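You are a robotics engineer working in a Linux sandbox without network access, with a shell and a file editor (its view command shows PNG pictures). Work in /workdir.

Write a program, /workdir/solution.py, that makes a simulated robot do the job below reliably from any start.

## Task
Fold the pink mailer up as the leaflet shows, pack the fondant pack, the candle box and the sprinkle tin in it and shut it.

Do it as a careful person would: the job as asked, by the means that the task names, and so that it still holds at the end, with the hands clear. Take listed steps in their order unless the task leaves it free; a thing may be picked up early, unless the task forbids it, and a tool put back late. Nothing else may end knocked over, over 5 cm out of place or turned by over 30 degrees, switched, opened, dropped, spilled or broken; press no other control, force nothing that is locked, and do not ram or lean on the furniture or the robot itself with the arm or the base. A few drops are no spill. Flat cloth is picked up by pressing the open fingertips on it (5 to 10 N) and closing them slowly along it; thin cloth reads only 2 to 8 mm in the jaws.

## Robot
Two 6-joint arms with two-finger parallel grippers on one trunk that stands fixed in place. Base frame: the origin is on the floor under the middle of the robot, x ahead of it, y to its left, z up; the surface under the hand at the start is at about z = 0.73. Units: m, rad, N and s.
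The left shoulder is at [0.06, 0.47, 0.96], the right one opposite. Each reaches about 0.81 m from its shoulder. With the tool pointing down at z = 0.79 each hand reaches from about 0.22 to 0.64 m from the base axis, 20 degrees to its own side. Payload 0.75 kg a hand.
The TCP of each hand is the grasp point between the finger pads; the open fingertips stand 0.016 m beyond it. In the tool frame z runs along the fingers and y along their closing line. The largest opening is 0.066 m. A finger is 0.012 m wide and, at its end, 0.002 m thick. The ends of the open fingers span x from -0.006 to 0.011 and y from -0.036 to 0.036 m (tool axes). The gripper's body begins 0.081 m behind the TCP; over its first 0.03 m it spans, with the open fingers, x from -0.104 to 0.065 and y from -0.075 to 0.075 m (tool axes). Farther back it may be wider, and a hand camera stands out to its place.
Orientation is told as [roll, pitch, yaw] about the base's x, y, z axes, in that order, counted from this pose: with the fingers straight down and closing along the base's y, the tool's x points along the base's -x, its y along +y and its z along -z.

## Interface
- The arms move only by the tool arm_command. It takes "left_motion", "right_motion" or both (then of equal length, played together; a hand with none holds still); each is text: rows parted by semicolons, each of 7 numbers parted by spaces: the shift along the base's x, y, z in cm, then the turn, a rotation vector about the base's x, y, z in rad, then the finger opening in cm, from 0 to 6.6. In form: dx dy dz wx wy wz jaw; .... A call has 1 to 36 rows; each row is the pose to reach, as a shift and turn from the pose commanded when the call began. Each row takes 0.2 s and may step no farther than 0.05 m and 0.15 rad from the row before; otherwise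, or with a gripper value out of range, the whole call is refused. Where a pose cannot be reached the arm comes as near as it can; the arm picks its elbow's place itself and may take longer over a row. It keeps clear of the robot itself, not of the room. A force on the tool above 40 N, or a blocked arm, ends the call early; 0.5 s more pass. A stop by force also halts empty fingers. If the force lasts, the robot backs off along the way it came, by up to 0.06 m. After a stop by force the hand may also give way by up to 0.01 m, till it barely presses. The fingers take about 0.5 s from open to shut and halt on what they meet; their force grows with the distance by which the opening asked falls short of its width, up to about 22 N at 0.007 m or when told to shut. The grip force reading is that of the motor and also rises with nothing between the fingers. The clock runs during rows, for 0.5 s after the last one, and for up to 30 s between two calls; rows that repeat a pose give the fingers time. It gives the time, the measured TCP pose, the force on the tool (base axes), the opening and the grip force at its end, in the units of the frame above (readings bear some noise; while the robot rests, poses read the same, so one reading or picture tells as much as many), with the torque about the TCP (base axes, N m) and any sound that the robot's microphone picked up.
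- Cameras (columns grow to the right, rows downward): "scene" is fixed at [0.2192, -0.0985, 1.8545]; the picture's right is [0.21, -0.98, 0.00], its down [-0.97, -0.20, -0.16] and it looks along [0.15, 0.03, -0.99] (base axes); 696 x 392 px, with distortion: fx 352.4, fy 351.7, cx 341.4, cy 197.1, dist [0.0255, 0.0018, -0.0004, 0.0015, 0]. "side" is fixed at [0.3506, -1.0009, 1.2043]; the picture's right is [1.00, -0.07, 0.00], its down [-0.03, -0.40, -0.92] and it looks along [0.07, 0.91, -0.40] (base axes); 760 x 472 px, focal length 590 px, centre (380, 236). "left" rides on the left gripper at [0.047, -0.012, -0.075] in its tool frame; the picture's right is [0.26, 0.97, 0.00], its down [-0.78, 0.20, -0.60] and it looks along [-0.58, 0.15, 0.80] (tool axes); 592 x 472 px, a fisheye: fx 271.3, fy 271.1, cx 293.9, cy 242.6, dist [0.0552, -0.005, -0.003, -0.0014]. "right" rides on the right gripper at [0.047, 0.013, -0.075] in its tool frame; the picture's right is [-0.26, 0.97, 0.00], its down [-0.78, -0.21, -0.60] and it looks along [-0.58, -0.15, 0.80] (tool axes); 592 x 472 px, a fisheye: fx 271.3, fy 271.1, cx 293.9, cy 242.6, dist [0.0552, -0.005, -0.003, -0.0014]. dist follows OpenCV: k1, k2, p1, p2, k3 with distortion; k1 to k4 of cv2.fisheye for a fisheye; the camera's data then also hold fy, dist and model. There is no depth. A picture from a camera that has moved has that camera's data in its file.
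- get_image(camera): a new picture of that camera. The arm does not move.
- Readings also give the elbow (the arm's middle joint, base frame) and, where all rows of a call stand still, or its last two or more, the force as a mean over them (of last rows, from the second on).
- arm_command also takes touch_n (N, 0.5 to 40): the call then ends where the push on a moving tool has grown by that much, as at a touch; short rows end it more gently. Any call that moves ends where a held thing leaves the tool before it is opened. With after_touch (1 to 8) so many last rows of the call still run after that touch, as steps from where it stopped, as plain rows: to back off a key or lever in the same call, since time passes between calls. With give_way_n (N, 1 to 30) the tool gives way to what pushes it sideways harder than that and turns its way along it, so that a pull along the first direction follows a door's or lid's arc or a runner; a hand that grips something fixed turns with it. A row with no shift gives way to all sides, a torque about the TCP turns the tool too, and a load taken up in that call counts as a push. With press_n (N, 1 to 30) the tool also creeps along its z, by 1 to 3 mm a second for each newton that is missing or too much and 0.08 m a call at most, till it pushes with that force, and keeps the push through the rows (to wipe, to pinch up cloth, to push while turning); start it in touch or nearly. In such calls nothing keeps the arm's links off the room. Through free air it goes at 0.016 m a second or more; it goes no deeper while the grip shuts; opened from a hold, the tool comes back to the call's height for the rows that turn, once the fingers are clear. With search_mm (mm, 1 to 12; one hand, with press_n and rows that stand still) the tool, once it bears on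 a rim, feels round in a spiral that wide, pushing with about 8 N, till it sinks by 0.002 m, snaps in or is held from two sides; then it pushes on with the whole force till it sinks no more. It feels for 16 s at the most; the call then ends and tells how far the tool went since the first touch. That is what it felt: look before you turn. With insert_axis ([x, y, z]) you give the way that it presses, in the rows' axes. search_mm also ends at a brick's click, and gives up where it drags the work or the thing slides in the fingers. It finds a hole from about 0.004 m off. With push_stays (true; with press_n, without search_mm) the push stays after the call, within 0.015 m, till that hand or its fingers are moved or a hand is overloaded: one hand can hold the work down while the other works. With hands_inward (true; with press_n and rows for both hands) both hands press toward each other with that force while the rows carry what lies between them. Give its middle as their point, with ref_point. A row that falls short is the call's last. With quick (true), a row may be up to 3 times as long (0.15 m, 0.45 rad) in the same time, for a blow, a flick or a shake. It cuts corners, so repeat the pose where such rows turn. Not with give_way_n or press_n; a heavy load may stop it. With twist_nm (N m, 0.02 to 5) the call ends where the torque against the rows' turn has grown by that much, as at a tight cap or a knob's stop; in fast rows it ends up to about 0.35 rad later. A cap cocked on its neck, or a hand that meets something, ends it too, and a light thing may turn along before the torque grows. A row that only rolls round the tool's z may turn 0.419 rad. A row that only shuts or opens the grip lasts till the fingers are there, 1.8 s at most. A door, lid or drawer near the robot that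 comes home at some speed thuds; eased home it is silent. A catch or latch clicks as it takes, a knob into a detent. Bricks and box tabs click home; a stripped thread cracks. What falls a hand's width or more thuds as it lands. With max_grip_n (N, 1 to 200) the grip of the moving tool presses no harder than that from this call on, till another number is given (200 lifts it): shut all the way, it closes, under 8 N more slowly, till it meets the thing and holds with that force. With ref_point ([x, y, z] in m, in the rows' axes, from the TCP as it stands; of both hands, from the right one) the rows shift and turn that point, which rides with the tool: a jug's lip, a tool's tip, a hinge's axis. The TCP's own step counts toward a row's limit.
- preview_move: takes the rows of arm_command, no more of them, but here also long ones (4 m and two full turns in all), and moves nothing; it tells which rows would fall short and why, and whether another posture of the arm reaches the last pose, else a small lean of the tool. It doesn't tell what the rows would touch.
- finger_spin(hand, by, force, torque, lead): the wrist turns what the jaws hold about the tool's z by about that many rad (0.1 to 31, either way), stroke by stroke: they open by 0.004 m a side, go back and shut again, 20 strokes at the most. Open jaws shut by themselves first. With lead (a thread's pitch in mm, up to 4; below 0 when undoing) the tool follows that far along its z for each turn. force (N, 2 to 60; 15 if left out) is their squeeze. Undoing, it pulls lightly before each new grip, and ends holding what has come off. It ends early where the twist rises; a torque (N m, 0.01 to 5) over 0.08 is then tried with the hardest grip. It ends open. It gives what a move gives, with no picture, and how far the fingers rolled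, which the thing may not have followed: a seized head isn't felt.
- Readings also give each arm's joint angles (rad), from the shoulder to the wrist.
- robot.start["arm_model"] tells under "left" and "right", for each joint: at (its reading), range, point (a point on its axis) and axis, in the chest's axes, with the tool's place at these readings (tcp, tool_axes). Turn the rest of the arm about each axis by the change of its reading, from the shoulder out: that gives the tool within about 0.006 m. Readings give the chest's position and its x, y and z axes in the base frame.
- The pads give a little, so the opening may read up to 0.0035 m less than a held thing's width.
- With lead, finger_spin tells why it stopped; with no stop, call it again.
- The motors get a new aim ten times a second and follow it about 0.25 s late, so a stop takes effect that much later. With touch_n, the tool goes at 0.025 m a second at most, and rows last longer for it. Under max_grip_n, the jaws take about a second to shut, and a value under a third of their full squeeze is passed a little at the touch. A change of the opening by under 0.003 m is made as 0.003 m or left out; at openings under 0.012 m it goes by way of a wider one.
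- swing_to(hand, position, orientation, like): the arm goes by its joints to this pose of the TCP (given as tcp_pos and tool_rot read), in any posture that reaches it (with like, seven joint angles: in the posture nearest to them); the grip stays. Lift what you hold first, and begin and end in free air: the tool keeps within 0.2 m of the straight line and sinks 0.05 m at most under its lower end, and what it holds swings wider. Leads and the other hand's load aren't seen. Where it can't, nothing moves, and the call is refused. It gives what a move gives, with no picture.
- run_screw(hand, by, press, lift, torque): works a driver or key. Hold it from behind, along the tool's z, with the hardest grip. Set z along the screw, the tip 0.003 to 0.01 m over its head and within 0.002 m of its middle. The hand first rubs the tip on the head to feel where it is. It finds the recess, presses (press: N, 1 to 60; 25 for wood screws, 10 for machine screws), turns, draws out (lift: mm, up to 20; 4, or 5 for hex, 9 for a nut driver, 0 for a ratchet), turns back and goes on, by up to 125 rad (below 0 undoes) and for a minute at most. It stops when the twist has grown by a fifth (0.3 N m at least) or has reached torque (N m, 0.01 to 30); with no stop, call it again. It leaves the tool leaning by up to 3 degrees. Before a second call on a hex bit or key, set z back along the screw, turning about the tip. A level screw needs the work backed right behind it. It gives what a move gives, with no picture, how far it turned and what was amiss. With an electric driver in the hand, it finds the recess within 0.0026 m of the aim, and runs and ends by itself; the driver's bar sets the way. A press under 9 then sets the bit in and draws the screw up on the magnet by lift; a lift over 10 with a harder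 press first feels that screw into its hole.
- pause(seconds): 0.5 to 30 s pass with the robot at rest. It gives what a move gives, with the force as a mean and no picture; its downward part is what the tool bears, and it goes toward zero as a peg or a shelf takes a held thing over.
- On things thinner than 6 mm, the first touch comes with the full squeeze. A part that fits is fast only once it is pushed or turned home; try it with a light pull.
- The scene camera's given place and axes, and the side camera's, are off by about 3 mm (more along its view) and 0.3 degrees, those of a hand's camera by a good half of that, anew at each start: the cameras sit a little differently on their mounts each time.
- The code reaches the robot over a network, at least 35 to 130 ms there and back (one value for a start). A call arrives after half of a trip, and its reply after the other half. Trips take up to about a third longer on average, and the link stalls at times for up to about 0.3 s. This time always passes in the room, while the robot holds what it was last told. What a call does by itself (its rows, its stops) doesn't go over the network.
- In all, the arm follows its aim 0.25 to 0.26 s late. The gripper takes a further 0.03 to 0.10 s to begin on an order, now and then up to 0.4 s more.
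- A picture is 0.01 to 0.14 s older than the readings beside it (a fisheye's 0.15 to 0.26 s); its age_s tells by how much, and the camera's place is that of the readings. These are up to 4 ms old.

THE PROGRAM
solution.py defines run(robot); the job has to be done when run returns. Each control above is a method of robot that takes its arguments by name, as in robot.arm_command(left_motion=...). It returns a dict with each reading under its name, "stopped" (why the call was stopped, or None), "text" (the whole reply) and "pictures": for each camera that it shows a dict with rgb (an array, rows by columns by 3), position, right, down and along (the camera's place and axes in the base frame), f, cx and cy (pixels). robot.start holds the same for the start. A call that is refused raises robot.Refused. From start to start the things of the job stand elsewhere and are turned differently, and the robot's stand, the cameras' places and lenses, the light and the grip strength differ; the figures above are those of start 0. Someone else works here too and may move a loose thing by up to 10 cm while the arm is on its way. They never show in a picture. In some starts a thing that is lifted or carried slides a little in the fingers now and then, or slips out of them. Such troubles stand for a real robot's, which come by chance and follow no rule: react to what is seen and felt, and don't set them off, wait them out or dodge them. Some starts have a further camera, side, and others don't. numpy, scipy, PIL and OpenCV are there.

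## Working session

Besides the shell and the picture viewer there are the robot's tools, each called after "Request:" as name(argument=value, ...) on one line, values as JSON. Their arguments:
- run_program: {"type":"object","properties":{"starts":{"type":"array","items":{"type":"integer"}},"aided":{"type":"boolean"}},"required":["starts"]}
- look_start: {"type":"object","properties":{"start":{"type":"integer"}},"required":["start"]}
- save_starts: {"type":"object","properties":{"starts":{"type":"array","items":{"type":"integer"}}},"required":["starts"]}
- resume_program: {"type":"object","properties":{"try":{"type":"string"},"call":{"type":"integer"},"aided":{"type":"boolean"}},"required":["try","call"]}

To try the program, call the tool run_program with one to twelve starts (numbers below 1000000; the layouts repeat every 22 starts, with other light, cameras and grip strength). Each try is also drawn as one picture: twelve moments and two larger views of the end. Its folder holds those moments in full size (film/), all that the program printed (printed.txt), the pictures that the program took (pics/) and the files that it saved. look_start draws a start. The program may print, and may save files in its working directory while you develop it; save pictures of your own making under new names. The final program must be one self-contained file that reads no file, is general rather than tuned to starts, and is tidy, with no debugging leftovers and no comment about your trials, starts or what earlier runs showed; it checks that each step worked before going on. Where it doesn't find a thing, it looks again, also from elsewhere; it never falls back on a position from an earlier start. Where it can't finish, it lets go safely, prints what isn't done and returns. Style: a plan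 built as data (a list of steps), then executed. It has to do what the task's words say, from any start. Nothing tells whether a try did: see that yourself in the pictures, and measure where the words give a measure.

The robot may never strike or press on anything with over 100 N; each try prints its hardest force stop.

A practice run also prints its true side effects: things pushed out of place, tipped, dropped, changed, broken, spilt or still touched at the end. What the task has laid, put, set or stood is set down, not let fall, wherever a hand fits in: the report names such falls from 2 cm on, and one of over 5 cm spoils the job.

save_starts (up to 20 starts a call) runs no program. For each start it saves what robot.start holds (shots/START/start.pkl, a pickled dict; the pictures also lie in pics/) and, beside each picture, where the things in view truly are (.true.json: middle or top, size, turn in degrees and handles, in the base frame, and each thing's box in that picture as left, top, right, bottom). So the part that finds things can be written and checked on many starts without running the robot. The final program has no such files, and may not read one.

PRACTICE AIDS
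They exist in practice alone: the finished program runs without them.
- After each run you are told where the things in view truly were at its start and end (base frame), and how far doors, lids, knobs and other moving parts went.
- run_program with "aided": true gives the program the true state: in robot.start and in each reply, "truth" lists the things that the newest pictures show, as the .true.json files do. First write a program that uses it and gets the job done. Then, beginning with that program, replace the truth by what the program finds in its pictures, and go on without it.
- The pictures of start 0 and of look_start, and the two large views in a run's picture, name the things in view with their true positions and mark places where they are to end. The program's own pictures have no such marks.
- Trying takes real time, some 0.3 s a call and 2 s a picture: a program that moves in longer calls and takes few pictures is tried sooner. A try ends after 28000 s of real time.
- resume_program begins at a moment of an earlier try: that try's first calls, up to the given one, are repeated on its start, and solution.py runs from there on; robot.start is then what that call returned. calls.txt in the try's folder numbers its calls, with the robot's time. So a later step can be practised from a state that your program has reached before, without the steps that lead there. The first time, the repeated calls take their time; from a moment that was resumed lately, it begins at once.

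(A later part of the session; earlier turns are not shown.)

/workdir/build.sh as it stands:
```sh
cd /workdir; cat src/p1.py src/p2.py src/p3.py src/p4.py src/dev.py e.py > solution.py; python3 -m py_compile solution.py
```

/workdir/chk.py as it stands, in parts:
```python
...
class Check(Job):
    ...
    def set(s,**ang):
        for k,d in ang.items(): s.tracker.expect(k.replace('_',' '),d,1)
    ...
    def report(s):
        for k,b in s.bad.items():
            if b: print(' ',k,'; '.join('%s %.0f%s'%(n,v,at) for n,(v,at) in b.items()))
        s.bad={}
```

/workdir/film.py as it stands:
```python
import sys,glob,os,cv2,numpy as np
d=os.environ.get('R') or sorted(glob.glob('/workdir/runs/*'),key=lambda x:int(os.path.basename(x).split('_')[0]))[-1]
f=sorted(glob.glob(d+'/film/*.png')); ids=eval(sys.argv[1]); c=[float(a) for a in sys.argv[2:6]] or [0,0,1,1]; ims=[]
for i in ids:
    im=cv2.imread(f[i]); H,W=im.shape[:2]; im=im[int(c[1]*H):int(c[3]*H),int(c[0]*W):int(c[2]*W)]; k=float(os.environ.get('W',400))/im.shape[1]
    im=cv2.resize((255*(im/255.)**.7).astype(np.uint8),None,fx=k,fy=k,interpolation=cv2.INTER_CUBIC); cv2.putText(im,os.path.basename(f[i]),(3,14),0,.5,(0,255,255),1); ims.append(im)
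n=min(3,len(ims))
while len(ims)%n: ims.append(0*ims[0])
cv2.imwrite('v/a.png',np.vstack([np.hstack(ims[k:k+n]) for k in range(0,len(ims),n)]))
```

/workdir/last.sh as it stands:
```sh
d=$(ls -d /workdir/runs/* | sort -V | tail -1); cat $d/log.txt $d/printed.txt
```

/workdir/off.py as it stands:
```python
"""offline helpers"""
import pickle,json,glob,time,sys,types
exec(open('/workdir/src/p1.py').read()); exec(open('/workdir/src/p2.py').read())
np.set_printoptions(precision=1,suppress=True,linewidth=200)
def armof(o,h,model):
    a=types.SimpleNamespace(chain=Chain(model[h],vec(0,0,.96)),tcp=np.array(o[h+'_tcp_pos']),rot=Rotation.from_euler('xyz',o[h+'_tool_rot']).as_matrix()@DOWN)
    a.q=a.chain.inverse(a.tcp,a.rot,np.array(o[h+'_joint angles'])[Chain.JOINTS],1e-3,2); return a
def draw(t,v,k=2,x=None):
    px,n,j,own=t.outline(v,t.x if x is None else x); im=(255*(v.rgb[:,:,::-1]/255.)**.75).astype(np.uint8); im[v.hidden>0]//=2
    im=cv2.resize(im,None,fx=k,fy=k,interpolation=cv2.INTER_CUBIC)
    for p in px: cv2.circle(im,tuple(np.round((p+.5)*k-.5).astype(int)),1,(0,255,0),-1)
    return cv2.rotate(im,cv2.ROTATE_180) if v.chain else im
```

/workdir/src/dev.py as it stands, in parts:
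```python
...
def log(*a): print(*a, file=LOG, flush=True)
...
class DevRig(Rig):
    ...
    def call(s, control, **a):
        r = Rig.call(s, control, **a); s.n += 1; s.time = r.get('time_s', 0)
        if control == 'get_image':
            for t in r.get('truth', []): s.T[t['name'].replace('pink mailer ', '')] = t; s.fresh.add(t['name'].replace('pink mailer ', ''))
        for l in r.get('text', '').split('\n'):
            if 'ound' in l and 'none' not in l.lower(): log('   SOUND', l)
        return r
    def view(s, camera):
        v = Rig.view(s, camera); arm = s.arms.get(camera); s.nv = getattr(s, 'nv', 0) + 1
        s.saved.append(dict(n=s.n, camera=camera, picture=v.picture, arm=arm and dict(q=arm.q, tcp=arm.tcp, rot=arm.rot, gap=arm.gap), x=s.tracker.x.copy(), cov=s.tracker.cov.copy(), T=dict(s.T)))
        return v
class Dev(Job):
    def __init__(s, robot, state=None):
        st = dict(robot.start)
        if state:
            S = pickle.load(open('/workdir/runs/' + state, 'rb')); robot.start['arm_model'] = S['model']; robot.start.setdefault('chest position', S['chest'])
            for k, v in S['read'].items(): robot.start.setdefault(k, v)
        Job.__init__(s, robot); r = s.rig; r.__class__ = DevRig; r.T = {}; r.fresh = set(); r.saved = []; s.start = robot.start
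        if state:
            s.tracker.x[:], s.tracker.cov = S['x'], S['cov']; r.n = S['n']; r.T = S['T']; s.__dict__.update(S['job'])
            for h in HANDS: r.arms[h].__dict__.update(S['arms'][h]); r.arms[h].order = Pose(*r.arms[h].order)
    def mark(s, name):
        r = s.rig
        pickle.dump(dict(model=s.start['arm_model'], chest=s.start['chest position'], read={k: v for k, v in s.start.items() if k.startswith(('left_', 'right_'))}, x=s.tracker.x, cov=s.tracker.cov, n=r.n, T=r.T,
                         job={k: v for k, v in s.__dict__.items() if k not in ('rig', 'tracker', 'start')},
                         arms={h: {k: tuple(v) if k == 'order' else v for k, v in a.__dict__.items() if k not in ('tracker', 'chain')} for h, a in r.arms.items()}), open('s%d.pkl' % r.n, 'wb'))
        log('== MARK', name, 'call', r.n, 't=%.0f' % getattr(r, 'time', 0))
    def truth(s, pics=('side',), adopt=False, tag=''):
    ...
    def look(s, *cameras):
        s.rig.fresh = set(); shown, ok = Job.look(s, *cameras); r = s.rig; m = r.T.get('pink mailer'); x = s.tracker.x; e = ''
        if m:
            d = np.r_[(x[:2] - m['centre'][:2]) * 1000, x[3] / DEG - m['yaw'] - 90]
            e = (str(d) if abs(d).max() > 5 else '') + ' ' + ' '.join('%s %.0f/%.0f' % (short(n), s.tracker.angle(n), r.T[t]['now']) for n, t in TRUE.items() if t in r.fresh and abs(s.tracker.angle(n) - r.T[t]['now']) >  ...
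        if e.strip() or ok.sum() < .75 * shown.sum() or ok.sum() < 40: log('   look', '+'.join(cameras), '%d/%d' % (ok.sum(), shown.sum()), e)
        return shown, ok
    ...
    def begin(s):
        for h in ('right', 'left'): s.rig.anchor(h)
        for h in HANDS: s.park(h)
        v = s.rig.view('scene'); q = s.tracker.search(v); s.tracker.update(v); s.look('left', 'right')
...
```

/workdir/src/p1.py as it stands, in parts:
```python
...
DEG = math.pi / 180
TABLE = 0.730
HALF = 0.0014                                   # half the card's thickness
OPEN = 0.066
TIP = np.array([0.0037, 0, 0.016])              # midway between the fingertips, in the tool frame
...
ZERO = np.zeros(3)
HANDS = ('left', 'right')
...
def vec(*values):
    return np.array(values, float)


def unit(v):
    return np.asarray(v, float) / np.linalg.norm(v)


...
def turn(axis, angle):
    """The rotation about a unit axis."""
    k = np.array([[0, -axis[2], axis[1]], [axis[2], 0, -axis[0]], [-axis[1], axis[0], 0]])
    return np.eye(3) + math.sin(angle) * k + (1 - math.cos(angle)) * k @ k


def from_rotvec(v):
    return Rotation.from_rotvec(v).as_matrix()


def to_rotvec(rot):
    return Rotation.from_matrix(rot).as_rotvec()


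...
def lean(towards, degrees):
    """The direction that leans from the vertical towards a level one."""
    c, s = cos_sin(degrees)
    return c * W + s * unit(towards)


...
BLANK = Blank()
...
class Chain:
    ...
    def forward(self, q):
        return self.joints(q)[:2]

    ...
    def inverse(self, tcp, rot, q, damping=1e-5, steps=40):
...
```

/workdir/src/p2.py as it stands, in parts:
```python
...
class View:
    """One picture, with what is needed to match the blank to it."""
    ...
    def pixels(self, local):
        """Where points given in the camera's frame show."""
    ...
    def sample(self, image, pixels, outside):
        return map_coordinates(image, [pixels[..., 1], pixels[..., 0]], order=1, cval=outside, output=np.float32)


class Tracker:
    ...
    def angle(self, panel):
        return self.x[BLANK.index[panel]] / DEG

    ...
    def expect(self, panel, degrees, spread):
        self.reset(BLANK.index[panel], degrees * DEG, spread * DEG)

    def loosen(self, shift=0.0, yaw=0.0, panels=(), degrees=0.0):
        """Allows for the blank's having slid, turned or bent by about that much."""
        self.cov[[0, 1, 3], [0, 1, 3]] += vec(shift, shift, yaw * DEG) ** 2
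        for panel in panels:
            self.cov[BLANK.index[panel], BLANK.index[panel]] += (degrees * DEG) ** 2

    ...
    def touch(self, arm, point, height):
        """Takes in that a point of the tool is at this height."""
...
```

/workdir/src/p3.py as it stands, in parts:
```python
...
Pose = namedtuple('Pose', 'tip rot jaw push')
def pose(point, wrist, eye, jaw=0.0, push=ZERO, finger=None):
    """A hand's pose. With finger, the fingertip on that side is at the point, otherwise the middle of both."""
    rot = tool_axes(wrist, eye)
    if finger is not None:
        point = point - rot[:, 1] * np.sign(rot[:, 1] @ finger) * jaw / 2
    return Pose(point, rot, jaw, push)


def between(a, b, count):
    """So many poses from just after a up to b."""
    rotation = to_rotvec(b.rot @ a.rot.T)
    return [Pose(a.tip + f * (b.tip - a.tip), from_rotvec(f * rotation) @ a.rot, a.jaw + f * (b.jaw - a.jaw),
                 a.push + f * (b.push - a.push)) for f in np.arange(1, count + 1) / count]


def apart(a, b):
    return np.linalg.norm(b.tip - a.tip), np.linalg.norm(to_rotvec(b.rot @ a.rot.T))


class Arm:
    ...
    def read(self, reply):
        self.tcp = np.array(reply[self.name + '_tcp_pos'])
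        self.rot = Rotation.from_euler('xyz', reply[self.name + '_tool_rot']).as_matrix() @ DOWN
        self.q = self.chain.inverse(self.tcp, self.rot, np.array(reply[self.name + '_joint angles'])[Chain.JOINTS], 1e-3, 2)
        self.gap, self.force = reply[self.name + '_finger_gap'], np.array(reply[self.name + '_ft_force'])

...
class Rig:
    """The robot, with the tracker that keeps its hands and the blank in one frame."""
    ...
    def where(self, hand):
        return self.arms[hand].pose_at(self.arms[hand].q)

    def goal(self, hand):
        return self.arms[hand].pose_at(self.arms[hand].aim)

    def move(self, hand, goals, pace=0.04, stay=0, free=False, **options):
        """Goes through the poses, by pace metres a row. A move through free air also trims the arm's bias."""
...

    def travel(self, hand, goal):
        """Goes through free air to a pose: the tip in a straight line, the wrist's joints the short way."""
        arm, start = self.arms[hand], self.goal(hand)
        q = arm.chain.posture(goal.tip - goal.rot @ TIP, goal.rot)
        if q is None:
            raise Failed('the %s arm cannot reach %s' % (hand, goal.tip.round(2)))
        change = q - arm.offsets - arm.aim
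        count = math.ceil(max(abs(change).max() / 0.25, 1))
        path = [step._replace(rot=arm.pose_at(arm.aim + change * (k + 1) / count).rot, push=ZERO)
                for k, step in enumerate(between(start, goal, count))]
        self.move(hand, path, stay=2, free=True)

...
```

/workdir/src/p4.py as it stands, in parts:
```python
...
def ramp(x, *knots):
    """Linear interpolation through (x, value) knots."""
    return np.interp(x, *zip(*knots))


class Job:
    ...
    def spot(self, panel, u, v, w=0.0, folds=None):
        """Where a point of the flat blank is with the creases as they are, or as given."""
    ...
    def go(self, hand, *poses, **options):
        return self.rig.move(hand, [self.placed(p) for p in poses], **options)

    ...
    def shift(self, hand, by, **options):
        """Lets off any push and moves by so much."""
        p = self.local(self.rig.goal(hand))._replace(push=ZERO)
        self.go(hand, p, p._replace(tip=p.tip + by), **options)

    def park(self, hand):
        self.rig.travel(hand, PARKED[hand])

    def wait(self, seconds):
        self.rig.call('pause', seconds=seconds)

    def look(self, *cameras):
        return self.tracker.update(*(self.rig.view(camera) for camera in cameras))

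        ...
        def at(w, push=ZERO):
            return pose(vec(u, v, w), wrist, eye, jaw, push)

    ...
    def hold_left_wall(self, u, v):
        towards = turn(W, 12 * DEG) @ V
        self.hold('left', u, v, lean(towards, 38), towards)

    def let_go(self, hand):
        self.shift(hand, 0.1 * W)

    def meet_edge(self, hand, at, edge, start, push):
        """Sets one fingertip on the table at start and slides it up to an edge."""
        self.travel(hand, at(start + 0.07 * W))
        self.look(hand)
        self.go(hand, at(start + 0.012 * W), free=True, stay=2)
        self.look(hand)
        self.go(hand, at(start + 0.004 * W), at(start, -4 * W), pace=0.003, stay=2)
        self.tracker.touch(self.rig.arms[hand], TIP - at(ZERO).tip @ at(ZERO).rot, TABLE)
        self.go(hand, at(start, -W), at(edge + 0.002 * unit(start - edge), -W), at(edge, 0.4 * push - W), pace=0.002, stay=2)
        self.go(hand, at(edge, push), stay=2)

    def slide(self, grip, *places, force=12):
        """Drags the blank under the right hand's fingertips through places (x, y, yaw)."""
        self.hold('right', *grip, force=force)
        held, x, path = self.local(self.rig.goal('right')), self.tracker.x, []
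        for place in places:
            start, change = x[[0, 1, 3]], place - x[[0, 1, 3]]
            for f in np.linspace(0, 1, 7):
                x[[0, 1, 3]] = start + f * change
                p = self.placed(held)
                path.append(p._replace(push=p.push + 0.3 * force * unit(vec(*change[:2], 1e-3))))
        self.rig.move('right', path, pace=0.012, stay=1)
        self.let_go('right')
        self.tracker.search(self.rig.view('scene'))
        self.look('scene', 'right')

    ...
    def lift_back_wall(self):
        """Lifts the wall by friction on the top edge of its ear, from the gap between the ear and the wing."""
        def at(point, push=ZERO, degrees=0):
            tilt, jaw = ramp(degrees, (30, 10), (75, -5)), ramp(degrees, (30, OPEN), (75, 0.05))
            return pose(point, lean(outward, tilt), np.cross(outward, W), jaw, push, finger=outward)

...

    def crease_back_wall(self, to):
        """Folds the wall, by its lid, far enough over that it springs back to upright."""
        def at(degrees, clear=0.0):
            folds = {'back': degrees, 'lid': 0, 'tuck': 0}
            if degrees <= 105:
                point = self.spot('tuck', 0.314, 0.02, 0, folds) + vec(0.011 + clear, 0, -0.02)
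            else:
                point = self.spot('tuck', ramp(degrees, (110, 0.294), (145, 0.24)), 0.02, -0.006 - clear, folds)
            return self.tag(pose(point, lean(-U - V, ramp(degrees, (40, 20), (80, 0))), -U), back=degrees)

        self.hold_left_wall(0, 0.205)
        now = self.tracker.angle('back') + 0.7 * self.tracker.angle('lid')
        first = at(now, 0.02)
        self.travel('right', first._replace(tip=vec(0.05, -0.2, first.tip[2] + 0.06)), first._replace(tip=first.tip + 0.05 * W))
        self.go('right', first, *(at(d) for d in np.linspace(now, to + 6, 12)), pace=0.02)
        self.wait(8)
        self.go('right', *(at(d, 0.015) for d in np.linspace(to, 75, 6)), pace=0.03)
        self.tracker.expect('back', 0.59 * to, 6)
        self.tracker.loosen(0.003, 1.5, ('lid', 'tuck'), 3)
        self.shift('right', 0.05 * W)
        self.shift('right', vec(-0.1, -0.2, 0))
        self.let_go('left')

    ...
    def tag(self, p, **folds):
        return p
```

View /workdir/v/a.png

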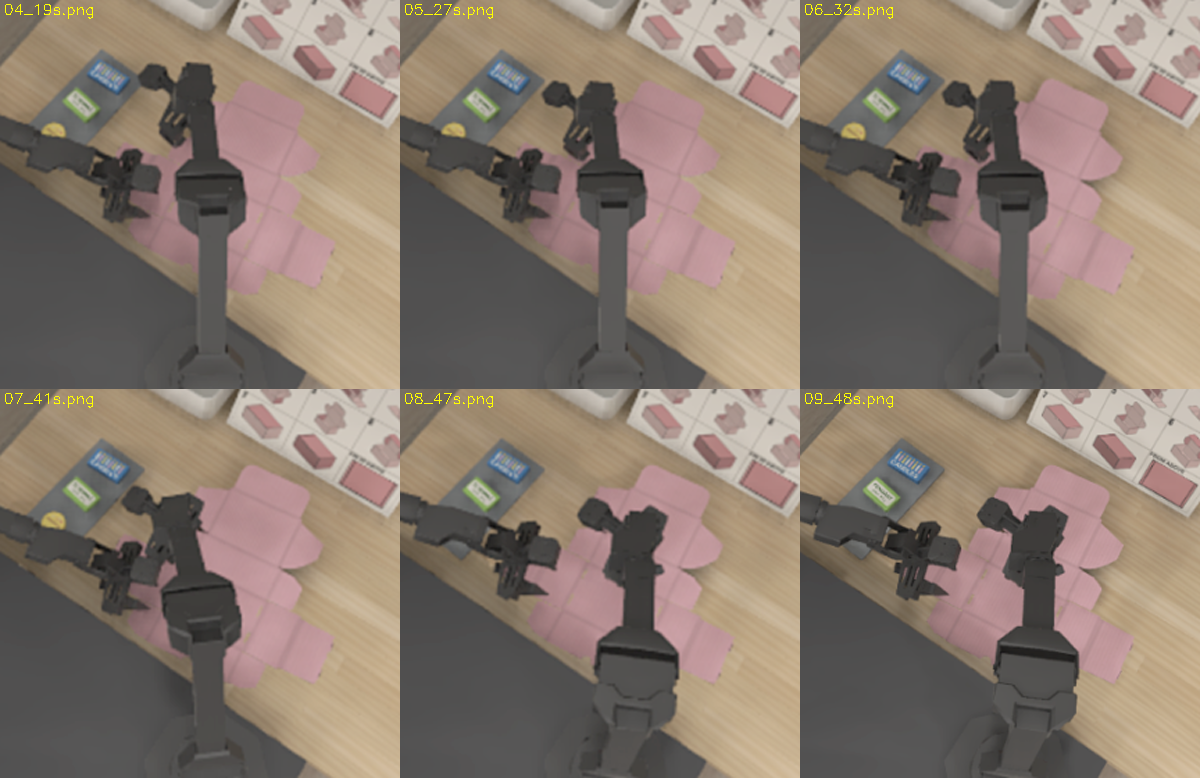

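```bash
cd /workdir
python3 - <<'E'
s=open('src/p3.py').read()
s=s.replace('''    def travel(self, hand, goal):''','''    def trim(self, hand, tolerance=0.001):
        """Takes out what the tip, standing free, is still off its goal."""
        arm = self.arms[hand]
        for _ in range(3):
            if apart(self.where(hand), self.goal(hand))[0] > tolerance:
                arm.bias += np.clip(arm.aim - arm.q, -0.015, 0.015)
                self.move(hand, [self.goal(hand)], stay=1)

    def travel(self, hand, goal):''')
open('src/p3.py','w').write(s)
s=open('src/p4.py').read()
a=s.index('    def meet_edge'); b=s.index('    def slide')
s=s[:a]+'''    def raise_edge(self, hand, panel, u, v, aside, at, push, to):
        """Raises a panel by pushing one fingertip against its edge, towards the crease, and rising with it.

        The finger comes down by aside from the edge. at(point, degrees) is its pose, push(degrees) its force.
        """
        def step(degrees, share=1.0):
            edge = self.spot(panel, u, v, -HALF, {panel: degrees})
            inward = unit(np.cross(np.cross(hinge - edge, axis), -axis))
            p = at(edge, degrees)
            force = share * push(degrees) * inward + np.clip((degrees - now) / 5, 0, 3) * np.cross(inward, axis)
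            return self.tag(p._replace(tip=p.tip + depth * p.rot[:, 2], push=force), **{panel: degrees})

        _, hinge, axis, _ = BLANK.panels[panel]
        now = max(self.tracker.angle(panel), 0)
        depth = np.clip(self.spot(panel, u, v, -HALF)[2], 0, 0.007)
        met = step(now, 0)
        start = met._replace(tip=met.tip + aside)
        self.travel(hand, start._replace(tip=start.tip + 0.07 * W))
        self.look(hand)
        self.go(hand, start._replace(tip=start.tip + (0.012 + depth) * W), free=True, stay=2)
        self.rig.trim(hand)
        self.look(hand)
        self.go(hand, start._replace(tip=start.tip + 0.004 * W), pace=0.004)
        if depth < 0.007:
            self.go(hand, start._replace(push=-4 * W), stay=2)
            self.tracker.touch(self.rig.arms[hand], TIP + (at(ZERO, now).tip @ -met.rot), TABLE)
        self.go(hand, start, met._replace(tip=met.tip - 0.003 * unit(step(now).push) * (1, 1, 0)), pace=0.002, stay=1)
        self.rig.trim(hand)
        self.go(hand, step(now, 0.4)._replace(push=step(now, 0.4).push - W), pace=0.002, stay=1)
        self.go(hand, step(now), stay=2)
        self.go(hand, *(step(d) for d in now + np.arange(5, 16, 5)), pace=0.0015)
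        self.go(hand, *(step(d) for d in np.linspace(now + 20, to, 6)), pace=0.003)
        self.tracker.expect(panel, (now + to) / 2, 20)
        self.tracker.loosen(0.004, 1.5)

'''+s[b:]
a=s.index('        def at(point, push=ZERO, degrees=0):'); b=s.index('    def crease_back_wall')
s=s[:a]+'''        def at(point, degrees):
            tilt, jaw = ramp(degrees, (25, 10), (65, -8)), ramp(degrees, (25, OPEN), (65, 0.045))
            return pose(point, lean(outward, tilt), np.cross(outward, W), jaw, finger=outward)

        outward = turn(W, -8 * DEG) @ U
        self.hold_left_wall(-0.048, 0.118)
        for _ in range(4):
            self.raise_edge('right', 'back', 0.1295, 0.103, vec(0.006, 0.013, 0), at, lambda d: ramp(d, (15, 15), (45, 10), (75, 6)), self.first_to)
            self.first_to = 65
            self.look('right')
            self.wait(6)
            self.shift('right', vec(0.002, 0.004, 0.03), pace=0.01)
            self.tracker.expect('back', 25, 15)
            self.tracker.loosen(0.003, 1.5, ('lid', 'left wing', 'left back ear'), 4)
            self.shift('right', vec(-0.01, -0.06, 0.06), stay=2)
            self.look('right', 'left', 'scene')
            if self.tracker.angle('back') > 30:
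                break
        self.let_go('left')

'''+s[b:]
open('src/p4.py','w').write(s)
s=open('src/dev.py').read()
s=s.replace("class Dev(Job):","class Dev(Job):\n    first_to = 65")
s=s.replace("    def view(s, camera):","    def trim(s, hand, *a):\n        e = lambda: (s.where(hand).tip - s.goal(hand).tip) * 1000\n        e0 = e(); n = s.n; Rig.trim(s, hand, *a)\n        if s.verbose: log('      trim', e0, s.n - n, e())\n    def view(s, camera):")
s=s.replace("s.rig.fresh = set(); shown, ok","s.rig.fresh = set(); shown, ok").replace("if abs(d).max() > 5","if abs(d).max() > 9")
s=s.replace("abs(s.tracker.angle(n) - r.T[t]['now']) > 2.5)","(abs(s.tracker.angle(n) - r.T[t]['now']) > 2.5 or n in s.watch))").replace("    first_to = 65","    first_to = 65; watch = ()")
s=s.replace("s.time = r.get('time_s', 0)","s.time = r.get('time_s') or getattr(s, 'time', 0)")
open('src/dev.py','w').write(s)
E
cat > e.py <<'E'
STATE = None
def script(j):
    j.begin(); j.mark('begun'); j.watch = ('back', 'left back ear', 'left wing'); j.first_to = 27
    j.lift_back_wall(); j.truth(); j.look('scene', 'left', 'right'); j.mark('back lifted')
    j.crease_back_wall(144); j.truth(); j.look('scene', 'left', 'right'); j.mark('back creased')
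E
sh build.sh; cat > c1.py <<'E'
from chk import *
Check.first_to=65
for c in ((.361,-.303,7),):
    j=Check(*c); print(c)
    try: j.lift_back_wall(); j.set(back=36); j.crease_back_wall(144)
    except Failed as e: print(e)
    j.report()
E
python3 c1.py | cut -c1-200
```

```text
(0.361, -0.303, 7)
  hold:74 l hands d405-rail 10
  hold:76 l LIMIT1 6
  hold:77 l LIMIT1 4; q5 14
  raise_edge:106 r left wing/tip 6
  raise_edge:109 r left back ear/tip 4; left wing/tip -1
  raise_edge:113 r left back ear/tip 1; left wing/tip -1; back/tip 4
  raise_edge:115 r left wing/tip 0 @25
  raise_edge:116 r left wing/tip 0 @25
  raise_edge:117 r left wing/tip -1 @40; lid/finger 6 @40
  raise_edge:118 r left wing/tip -1 @61; hands rail-d405 1 @65; lid/finger 3 @65; left wing/finger -1 @57
  lift_back_wall:152 r hands rail-d405 1
  lift_back_wall:155 r hands rail-d405 5
  lift_back_wall:159 l LIMIT1 4; hands d405-rail 3
  crease_back_wall:174 r REACH -596
  crease_back_wall:175 r REACH -592 @36; tuck/finger 1 @46
  crease_back_wall:182 l q5 14
```

```bash
cd /workdir && sed -i 's/self.first_to = 65/self.first_to = 62/; s/ramp(degrees, (40, 20), (80, 0))/ramp(degrees, (35, 27), (80, 0))/' src/p4.py && sh build.sh
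```

```text
(no output)
```

Request:
run_program(starts=[3], aided=true)

```text
start 3: the program ran to its end; ended at 130 s after 80 calls; force stops 0; side effects: none; picture: runs/029_start3/film.png
truly, at the start (base frame, m): pink mailer middle [0.361, -0.303, 0.731], turned -83.0 degrees; fondant pack middle [0.397, 0.067, 0.746], turned -99.0 degrees; pink mailer inside top [0.364, -0.303, 0.733], turned -83.0 degrees; candle box middle [0.486, 0.06, 0.746], turned -90.0 degrees; sprinkle tin middle [0.307, 0.074, 0.746], turned -94.0 degrees; pink mailer right outer wall middle [0.377, -0.432, 0.731], turned to -0.0 degrees (shut 90.0, open 0.0); pink mailer front wall middle [0.266, -0.316, 0.731], turned to 0.0 degrees (shut 90.0, open 0.0); pink mailer right front ear middle [0.282, -0.431, 0.731], turned to -0.0 degrees (shut 90.0, open 0.0); pink mailer back wall middle [0.455, -0.291, 0.731], turned to -0.0 degrees (shut 90.0, open 0.0); pink mailer right back ear middle [0.469, -0.407, 0.731], turned to 0.0 degrees (shut 90.0, open 0.0); pink mailer right wall top middle [0.382, -0.472, 0.731], turned to 0.0 degrees (shut 90.0, open 0.0); pink mailer right inner wall middle [0.387, -0.511, 0.731], turned to 0.0 degrees (shut 90.0, open 0.0); pink mailer left outer wall middle [0.344, -0.174, 0.731], turned to -0.0 degrees (shut 90.0, open 0.0); pink mailer left front ear middle [0.252, -0.2, 0.731], turned to -0.0 degrees (shut 90.0, open 0.0); pink mailer left back ear middle [0.439, -0.176, 0.731], turned to 0.0 degrees (shut 90.0, open 0.0); pink mailer right lid wing middle [0.562, -0.388, 0.731], turned to 0.0 degrees (shut 90.0, open 0.0)
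truly, at the end (base frame, m): pink mailer middle [0.349, -0.311, 0.732], turned -84.0 degrees; fondant pack middle [0.397, 0.067, 0.746], turned -99.0 degrees; pink mailer inside top [0.353, -0.311, 0.733], turned -84.0 degrees; candle box middle [0.486, 0.06, 0.746], turned -90.0 degrees; sprinkle tin middle [0.307, 0.074, 0.746], turned -94.0 degrees; pink mailer left inner wall middle [0.327, -0.103, 0.732], turned to 0.1 degrees (shut 90.0, open 0.0); pink mailer left wall top middle [0.331, -0.142, 0.732], turned to -0.1 degrees (shut 90.0, open 0.0); pink mailer left outer wall middle [0.335, -0.182, 0.732], turned to 0.0 degrees (shut 90.0, open 0.0); pink mailer left front ear middle [0.243, -0.205, 0.732], turned to 0.0 degrees (shut 90.0, open 0.0); pink mailer left back ear middle [0.43, -0.185, 0.732], turned to 0.0 degrees (shut 90.0, open 0.0); goods board middle [0.397, 0.067, 0.734], turned -94.0 degrees; pink mailer left lid wing middle [0.525, -0.183, 0.732], turned to 0.0 degrees (shut 90.0, open 0.0); pink mailer front wall middle [0.254, -0.321, 0.732], turned to 0.0 degrees (shut 90.0, open 0.0); pink mailer back wall middle [0.444, -0.301, 0.732], turned to -0.0 degrees (shut 90.0, open 0.0); pink mailer right wall top middle [0.367, -0.48, 0.731], turned to 0.0 degrees (shut 90.0, open 0.0); pink mailer right inner wall middle [0.371, -0.519, 0.732], turned to 0.0 degrees (shut 90.0, open 0.0)
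truly, parts that move: pink mailer right outer wall turns from 90 (shut) to 0 (open) degrees: -0 at the start, -0 to -0 on the way, -0 at the end; pink mailer front wall turns from 90 (shut) to 0 (open) degrees: 0 at the start, 0 to 0 on the way, 0 at the end; pink mailer right front ear turns from 90 (shut) to 0 (open) degrees: -0 at the start, -0 to -0 on the way, 0 at the end; pink mailer back wall turns from 90 (shut) to 0 (open) degrees: -0 at the start, -0 to 10.3 on the way, -0 at the end; pink mailer right back ear turns from 90 (shut) to 0 (open) degrees: 0 at the start, 0 to 0 on the way, 0 at the end; pink mailer right wall top turns from 90 (shut) to 0 (open) degrees: 0 at the start, 0 to 0 on the way, 0 at the end; pink mailer right inner wall turns from 90 (shut) to 0 (open) degrees: 0 at the start, 0 to 0 on the way, 0 at the end; pink mailer left outer wall turns from 90 (shut) to 0 (open) degrees: -0 at the start, -0 to -0 on the way, 0 at the end
```

```bash
cd /workdir && sh last.sh
```

```text
== MARK begun call 7 t=7
   look left 257/308  back -0/-0 lbe 0/0
    l [-49. 116.   6.] err [-0.6 -2.   0.4] F [-1.  6. 29.] gap 50
   look right 111/160  back -0/-0 lbe 0/0 lw -0/0
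      trim [ 0.3 -1.  -2.2] 3 [-0.9 -1.2 -3.3]
   look right 76/100  back -0/-0 lbe 0/0 lw -0/0
    r [104. 121.  14.] err [0.8 0.7 4.3] F [-5. -3. -1.] gap 66
    r [104. 121.   9.] err [0.6 0.5 3.4] F [-11.  -5.   5.] gap 66
    r [102. 112.  13.] err [1.4 4.7 7.4] F [13.  7. -6.] gap 66
      trim [0.7 4.9 7.4] 3 [-0.7 -1.2  0. ]
    r [ 99. 106.   6.] err [ 2.  -1.4  0. ] F [13.  2.  5.] gap 66
    r [ 98. 106.   6.] err [ 0.4 -1.4  0.1] F [17.  1.  7.] gap 66
    r [ 88. 102.   7.] err [ -7.2  -5.7 -16.7] F [23.  3. -7.] gap 66
    r [ 84. 100.  19.] err [ -6.5  -7.1 -18.1] F [24.  4. -5.] gap 66
   look right 75/122 [11.8  9.3  1.9] back 11/10 lbe 0/2 lw -0/0
    r [101. 111.  59.] err [ -2.7  -4.4 -12. ] F [-0. -2. -5.] gap 66
   look right+left+scene 704/786  back 0/0 lbe 1/1 lw -1/-0
   look right 116/161  back 0/0 lbe 1/1 lw -1/-0
      trim [-1.7 -1.4 -5. ] 3 [-2.3  0.1 -1.3]
   look right 79/108  back 0/0 lbe 1/1 lw -1/-0
    r [104. 122.  17.] err [1.1 1.6 7.4] F [-3. -3. -0.] gap 66
    r [105. 122.  12.] err [1.5 1.6 6.6] F [-10.  -6.   3.] gap 66
    r [108. 112.  20.] err [ 7.3  4.6 14.5] F [12.  8. -5.] gap 66
      trim [ 6.7  5.4 14.5] 3 [-1.1 -0.5  2.9]
    r [ 89. 112.   6.] err [-7.8  4.9  0.3] F [2. 1. 2.] gap 66
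    r [ 86. 112.   5.] err [-11.3   4.9  -0.3] F [ 8. -0.  6.] gap 66
    r [ 67. 115.   7.] err [-28.2   7.8 -16.9] F [12.  5. -5.] gap 66
    r [ 55. 105.  44.] err [-15.   -1.2 -16.5] F [10.  5. -4.] gap 48
   look right 51/126  back 37/-0 lbe 1/0 lw -1/0
    r [ 72. 113.  87.] err [-3.4 -0.1 -6.1] F [-0. -0. -7.] gap 48
   look right+left+scene 401/713  back 33/-0 lbe 0/0 lw -1/0
   TRUE (0.349 -0.310 6)  
   look scene+left+right 397/784  back 34/-0 lid -4/0 lbe -1/0 lw -1/0
== MARK back lifted call 64 t=91
   look left 136/300  back 34/-0 lid -4/0 lbe -1/0 lw -1/0
    l [  1. 205.   5.] err [ 1.   0.  -0.4] F [-2. 10. 29.] gap 50
   TRUE (0.349 -0.311 6)  
   look scene+left+right 440/982  back 86/-0 lbe -2/0 lw -1/0
== MARK back creased call 80 t=130
```

```bash
cd /workdir && cat > e.py <<'E'
STATE = None
def script(j):
    j.begin(); rig = j.rig; rec = []
    cases = [('right', pose(vec(.48, -.17, .80), lean(U, 10), -V, OPEN)), ('right', pose(vec(.32, -.3, .80), W, -U, OPEN)), ('right', pose(vec(.36, -.42, .80), lean(-V, 50), U, OPEN)), ('left', pose(vec(.33, -.1, .80), lean(V, 38), V, OPEN))]
    for n, (hand, p) in enumerate(cases):
        if hand == 'left': j.park('right')
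        rig.travel(hand, p._replace(tip=p.tip + .05 * W)); rig.travel(hand, p); arm = rig.arms[hand]; q = arm.aim.copy()
        base = arm.chain.inverse(arm.order.tip, arm.order.rot, q)
        def to(dq, rows=2):
            tcp, rot = arm.chain.forward(base + dq); o = Pose(tcp, rot, OPEN, ZERO)
            R = [np.r_[100 * (s.tip - arm.order.tip), to_rotvec(s.rot @ arm.order.rot.T), 6.6] for s in between(arm.order, o, rows)]
            rig.call('arm_command', **{hand + '_motion': ';'.join(' '.join('%.5f' % v for v in r) for r in R)}); arm.order = o
            rec.append((n, base + dq, arm.q.copy(), arm.force.copy()))
        d = vec(1, -1, -1, 1, 1, 1)
        for k in list(range(1, 9)) + list(range(7, -6, -1)) + list(range(-4, 7)): to(d * k * .006)
        to(d * .036); rig.call('pause', seconds=3); rec.append((n, base + d * .036, arm.q.copy(), arm.force.copy()))
    pickle.dump(rec, open('rec.pkl', 'wb'))
E
sh build.sh
```

```text
(no output)
```

Request:
run_program(starts=[8])

```text
start 8: the program ran to its end; ended at 181 s after 154 calls; force stops 0; side effects: none; picture: runs/030_start8/film.png
truly, at the start (base frame, m): pink mailer middle [0.371, -0.272, 0.731], turned -106.0 degrees; fondant pack middle [0.364, 0.128, 0.746], turned 90.0 degrees; pink mailer inside top [0.375, -0.273, 0.733], turned -106.0 degrees; candle box middle [0.274, 0.12, 0.746], turned 99.0 degrees; sprinkle tin middle [0.454, 0.136, 0.746], turned 95.0 degrees; pink mailer front wall middle [0.28, -0.245, 0.731], turned to 0.0 degrees (shut 90.0, open 0.0); pink mailer left outer wall middle [0.408, -0.147, 0.731], turned to -0.0 degrees (shut 90.0, open 0.0); pink mailer left front ear middle [0.314, -0.133, 0.731], turned to -0.0 degrees (shut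 90.0, open 0.0); pink mailer left wall top middle [0.419, -0.109, 0.731], turned to 0.0 degrees (shut 90.0, open 0.0); pink mailer back wall middle [0.463, -0.299, 0.731], turned to -0.0 degrees (shut 90.0, open 0.0); pink mailer left back ear middle [0.495, -0.187, 0.731], turned to 0.0 degrees (shut 90.0, open 0.0); pink mailer left inner wall middle [0.431, -0.071, 0.731], turned to 0.0 degrees (shut 90.0, open 0.0); pink mailer right front ear middle [0.248, -0.357, 0.731], turned to -0.0 degrees (shut 90.0, open 0.0); pink mailer right outer wall middle [0.334, -0.396, 0.731], turned to -0.0 degrees (shut 90.0, open 0.0); goods board middle [0.364, 0.128, 0.734], turned 95.0 degrees; pink mailer right back ear middle [0.429, -0.41, 0.731], turned to 0.0 degrees (shut 90.0, open 0.0)
truly, at the end (base frame, m): pink mailer middle [0.371, -0.272, 0.731], turned -106.0 degrees; fondant pack middle [0.364, 0.128, 0.746], turned 90.0 degrees; pink mailer inside top [0.375, -0.273, 0.733], turned -106.0 degrees; candle box middle [0.274, 0.12, 0.746], turned 99.0 degrees; sprinkle tin middle [0.454, 0.136, 0.746], turned 95.0 degrees; pink mailer left front ear middle [0.314, -0.133, 0.731], turned to -0.0 degrees (shut 90.0, open 0.0); pink mailer left outer wall middle [0.408, -0.147, 0.731], turned to -0.0 degrees (shut 90.0, open 0.0); pink mailer left wall top middle [0.419, -0.109, 0.731], turned to 0.0 degrees (shut 90.0, open 0.0); pink mailer left inner wall middle [0.431, -0.071, 0.731], turned to 0.0 degrees (shut 90.0, open 0.0); pink mailer front wall middle [0.28, -0.245, 0.731], turned to 0.0 degrees (shut 90.0, open 0.0); pink mailer left back ear middle [0.495, -0.187, 0.731], turned to 0.0 degrees (shut 90.0, open 0.0); pink mailer right inner wall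 middle [0.312, -0.472, 0.731], turned to 0.0 degrees (shut 90.0, open 0.0); pink mailer right wall top middle [0.323, -0.435, 0.731], turned to 0.0 degrees (shut 90.0, open 0.0); pink mailer right outer wall middle [0.334, -0.396, 0.731], turned to -0.0 degrees (shut 90.0, open 0.0); goods board middle [0.364, 0.128, 0.734], turned 95.0 degrees; pink mailer right front ear middle [0.248, -0.357, 0.731], turned to -0.0 degrees (shut 90.0, open 0.0)
truly, parts that move: pink mailer front wall turns from 90 (shut) to 0 (open) degrees: 0 at the start, 0 to 0 on the way, 0 at the end; pink mailer left outer wall turns from 90 (shut) to 0 (open) degrees: -0 at the start, -0 to -0 on the way, -0 at the end; pink mailer left front ear turns from 90 (shut) to 0 (open) degrees: -0 at the start, -0 to -0 on the way, -0 at the end; pink mailer left wall top turns from 90 (shut) to 0 (open) degrees: 0 at the start, 0 to 0 on the way, 0 at the end; pink mailer back wall turns from 90 (shut) to 0 (open) degrees: -0 at the start, -0 to -0 on the way, -0 at the end; pink mailer left back ear turns from 90 (shut) to 0 (open) degrees: 0 at the start, 0 to 0 on the way, 0 at the end; pink mailer left inner wall turns from 90 (shut) to 0 (open) degrees: 0 at the start, 0 to 0 on the way, 0 at the end; pink mailer right front ear turns from 90 (shut) to 0 (open) degrees: -0 at the start, -0 to -0 on the way, -0 at the end
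```

```bash
cd /workdir && sh last.sh; python3 - <<'E'
import pickle,glob,numpy as np
np.set_printoptions(precision=0,suppress=True,linewidth=220)
rec=pickle.load(open(sorted(glob.glob('runs/030*/rec.pkl'))[0],'rb'))
for n in range(4):
    R=[r for r in rec if r[0]==n]; c=np.array([r[1] for r in R]); q=np.array([r[2] for r in R])
    print(n,c[0].round(2).tolist())
    for j in (0,1,2,4): print(' ',j,' '.join('%3.0f'%x for x in (c-q)[:,j]*1000))
E
```

```text
0 [0.58, 0.85, 1.05, 0.14, 1.4, -0.98]
  0   4   5   6   5   7   7   7   4  -2  -5  -7  -5  -7  -7  -7  -9  -7  -5  -5  -7 -10  -4   2   6   6   7   6   9   7   6   5   5   5   5
  1 -19 -24 -30 -35 -39 -40 -41 -45 -34 -28 -21 -16  -9  -8 -11 -11  -8  -4  -4  -5  -5 -12 -19 -24 -29 -36 -43 -42 -44 -38 -41 -43 -42 -42
  2  -0  -9 -13 -13 -17 -16 -15  -3   0  -5  -9 -10 -10  -4   1   1  -3 -10 -10  -8  -8 -16  -2  -8 -10 -11  -6 -10 -11 -15  -9  -8  -8  -4
  4  -1   5   3   3   4  -0   0 -10  -2   3   6   6   4   2  -1  -2  -1   6   7   5   3   3  -7  -1  -2  -2  -6  -3  -5   3  -6  -4  -4  -4
1 [0.57, 0.19, 2.23, 0.03, 0.73, 0.61]
  0   5   7   6   8   6   6  10   5  -0  -7  -4  -7  -4  -6  -7  -7  -4  -4  -4  -4  -4   3   7   7   6   5   7   7   8   7   6   6   6   5
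  1 -11 -18 -23 -27 -25 -23 -24 -21 -16  -9  -4  -2  -2  -4  -2  -8  -6  -5  -6  -0  -2 -11 -16 -23 -21 -23 -20 -25 -25 -27 -21 -21 -21 -20
  2  -8  -8 -10 -12 -12 -13 -13 -16  -8  -4   0  -4  -2   1   1   4   3   0   2  -1  -0  -6 -11  -9 -11 -11 -15 -12  -9  -9 -12 -14 -13 -11
  4   2  -1   2   3   1  -0  -2   1  -4   1  -2   5   3  -7  -2  -4  -5  -1   1   1  -3  -3  -3  -8  -0  -2   3  -0  -7  -3  -2   1  -0  -2
2 [-0.38, 0.43, 2.22, 0.96, 1.12, 2.09]
  0   0   5   3   6   7   7   5   8   1  -3  -5  -3  -6  -7  -6  -7  -5  -8  -5  -4  -7  -1   5   7   4   3   5   6   6   9   8   6   5   4
  1 -11 -17 -21 -20 -25 -22 -18 -23 -17 -12  -5  -3  -4  -2  -4  -2  -4  -2  -6  -7  -3 -10 -16 -22 -26 -24 -24 -20 -21 -20 -15 -21 -21 -20
  2 -20 -15 -15 -16  -9 -15 -15 -10  -2   2   2  -1   3  -1   3  -1  -1   2   5   2   2  -5  -7 -10  -5  -8 -12 -13 -13 -13 -16 -12 -11  -9
  4  11  10  11  10   4   9  10   3   2  -2   2   0   3   3  -1   5   0   2  -2  -1   3   8   4   5   5   6   9   9   7   5  10   6   6   6
3 [1.03, 0.8, 1.29, 0.61, 0.58, -1.05]
  0   7   6   7   5   5   4   4   5  -1  -5  -8  -3  -3  -6  -4  -5  -7  -4  -5  -5  -6  -0   5   5   6   4   8   5   6   6   7   6   7   5
  1 -15 -21 -27 -33 -39 -43 -39 -35 -29 -22 -15 -11 -11 -13 -10  -8 -10 -11  -9 -12 -11 -18 -24 -29 -36 -38 -42 -38 -40 -41 -40 -39 -39 -37
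  2 -12 -16 -19 -17 -17 -16 -20 -21 -13  -6  -9  -3  -3   0  -1  -4  -1  -1  -8  -0  -4  -9  -9 -16 -12 -18 -10 -16 -16 -12 -16 -17 -17 -15
  4  -5   1   0  -1  -0   3   4   5  -6  -2   3  -3  -5  -2  -6  -3  -2  -5   3  -4   1  -3  -6   2  -5   1  -8  -0  -1  -6  -2   1   0   1
```

```bash
cd /workdir
cat > t2.py <<'E'
from off import *
ims=[]
for n,h in ((0,'left'),(0,'right'),(5,'right')):
    o=pickle.load(open('shots/%d/start.pkl'%n,'rb')); v=View(h,o['pictures'][h],armof(o,h,o['arm_model'])); print(h,v.position*1000,o[h+'_finger_gap'])
    row=[]
    for s in (1,-1):
        P=np.array([(x,s*.033,.016) for x in (-.001,.0085)]); px=v.pixels((P-v.position)@v.rot); c=px.mean(0).round().astype(int); k=5
        im=(255*(v.rgb[c[1]-25:c[1]+55,c[0]-45:c[0]+45,::-1]/255.)**.6).astype(np.uint8); im=cv2.resize(im,None,fx=k,fy=k,interpolation=cv2.INTER_CUBIC)
        for p in px: cv2.circle(im,tuple(np.round((p-c+(45,25)+.5)*k-.5).astype(int)),2,(0,255,255),-1)
        row.append(im)
    ims.append(np.vstack(row))
cv2.imwrite('v/a.png',np.hstack(ims))
E
python3 t2.py
```

```text
left [ 47.  -13.6 -75.2] 0.066
right [ 47.9  12.5 -75.3] 0.066
right [ 46.6  12.  -75.3] 0.066
```

View /workdir/v/a.png

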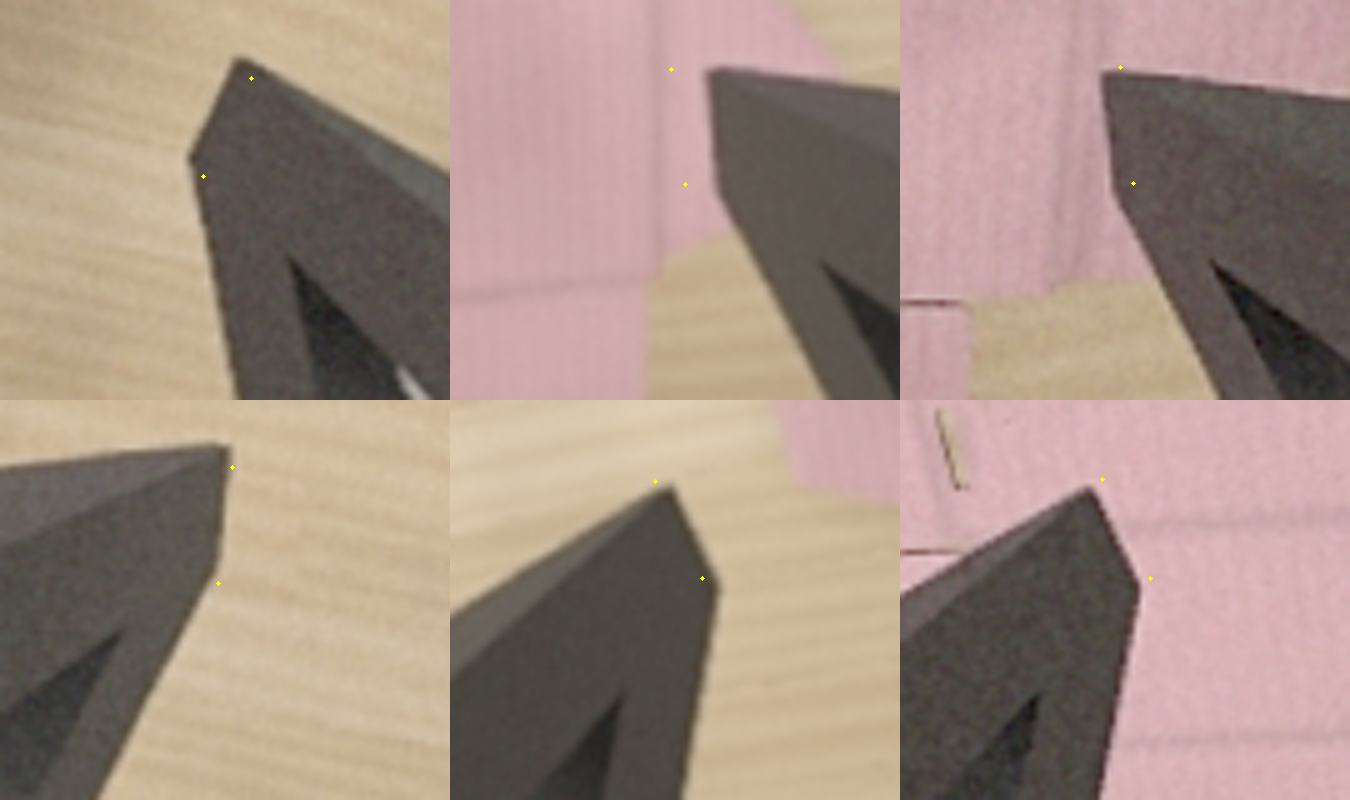

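```bash
cd /workdir && cat > t2.py <<'E'
from off import *
from scipy.optimize import least_squares
def edges(par,gap=.066):
    x0,x1,y0,y1,z,s0,s1,s2=par
    a,b,c=vec(x0,gap/2+y0,z),vec(x1,gap/2+y0,z),vec(x1,gap/2+y1,z)
    P=[];D=[]
    for s in (1,-1):
        for p,d,r in ((a,b-a,(.25,.5,.75)),(a,vec(-s0,0,-1),(.003,.006,.009,.012,.015)),(c,vec(s1,s2,-1),(.002,.005,.008,.011,.014))):
            for f in r: P.append((p+f*d)*(1,s,1)); D.append(unit(d)*(1,s,1))
    return np.array(P),np.array(D)
def proj(v,e,P): return v.pixels((P-v.position-e[:3])@from_rotvec(e[3:])@v.rot)
def detect(v,e,par,span):
    P,D=edges(par); px=proj(v,e,P); t=proj(v,e,P+1e-4*D)-px; n=t[:,::-1]*(1,-1); n/=np.linalg.norm(n,axis=1)[:,None]
    inside=proj(v,e,np.c_[np.full(len(P),.005),np.sign(P[:,1])*.034,np.full(len(P),.008)]); n*=np.sign(np.sum(n*(px-inside),1))[:,None]
    st=np.arange(-span,span+.01,.25); L=v.sample(np.log(v.light),px[:,None]+st[:,None]*n[:,None],0); L=np.exp(L); g=(L[:,6:]-L[:,:-6]); k=g.argmax(1)
    return px+st[3:-3][k][:,None]*n,n,g.max(1)>20
par=vec(-.001,.0085,0,.002,.016,.14,.31,.38); Vs=[]
for n in range(24):
    o=pickle.load(open('shots/%d/start.pkl'%n,'rb'))
    for h in HANDS: Vs.append(View(h,o['pictures'][h],armof(o,h,o['arm_model'])))
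E=np.zeros((len(Vs),6)); sig=vec(*[.0015]*3,*[.003]*3)
for span in (14,8,4,4):
    obs=[detect(v,e,par,span) for v,e in zip(Vs,E)]
    def res(v,e,par,o): return np.r_[np.sum((proj(v,e,edges(par)[0])-o[0])*o[1],1)*o[2]/.7,e/sig]
    for it in range(1):
        def f(z): return np.concatenate([res(v,z[8+6*i:14+6*i]*sig,z[:8],o) for i,(v,o) in enumerate(zip(Vs,obs))])
        Sp=np.zeros((32*len(Vs),8+6*len(Vs))); Sp[:,:8]=1
        for i in range(len(Vs)): Sp[32*i:32*i+32,8+6*i:14+6*i]=1
        r=least_squares(f,np.r_[par,(E/sig).ravel()],jac_sparsity=Sp,loss='soft_l1',x_scale=np.r_[[.001]*5,[.05]*3,np.ones(E.size)],max_nfev=25); par=r.x[:8]; E=r.x[8:].reshape(-1,6)*sig
    R=r.fun.reshape(-1,32)[:,:26]*.7; print(span,(par*1000).round(1),'rms',R.std().round(2),np.abs(R).mean(1).max().round(2),'found',min(o[2].sum() for o in obs))
print(E.mean(0)*1000,E.std(0)*1000,E[0::2].mean(0)*1000,E[1::2].mean(0)*1000); print(R.mean(0))
E
time python3 t2.py
```

```text
14 [ -0.5   9.2  -0.6  -0.2  14.7 177.7 222.  372.3] rms 0.66 1.11 found 21
8 [ -0.8   9.1  -0.5   0.4  15.1 175.4 227.  354.9] rms 0.53 1.04 found 23
4 [ -0.8   9.1  -0.5   0.4  15.1 174.4 224.  357.5] rms 0.34 0.74 found 23
4 [ -0.9   9.1  -0.5   0.6  15.2 172.6 228.1 346.1] rms 0.35 0.73 found 22
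[-0.1  0.2 -0.1 -0.2 -0.   0.2] [1.5 1.4 1.7 1.7 0.4 2.3] [-0.1  0.7  0.1  1.4  0.  -1.7] [ 0.  -0.3 -0.3 -1.7 -0.   2.1]
[-0.2 -0.1 -0.1 -0.1 -0.   0.1  0.2  0.2  0.  -0.   0.   0.  -0.  -0.1 -0.1 -0.1 -0.  -0.   0.   0.1  0.1  0.  -0.  -0.  -0.   0.1]
real	0m9.828s
user	0m9.524s
sys	0m0.357s
```

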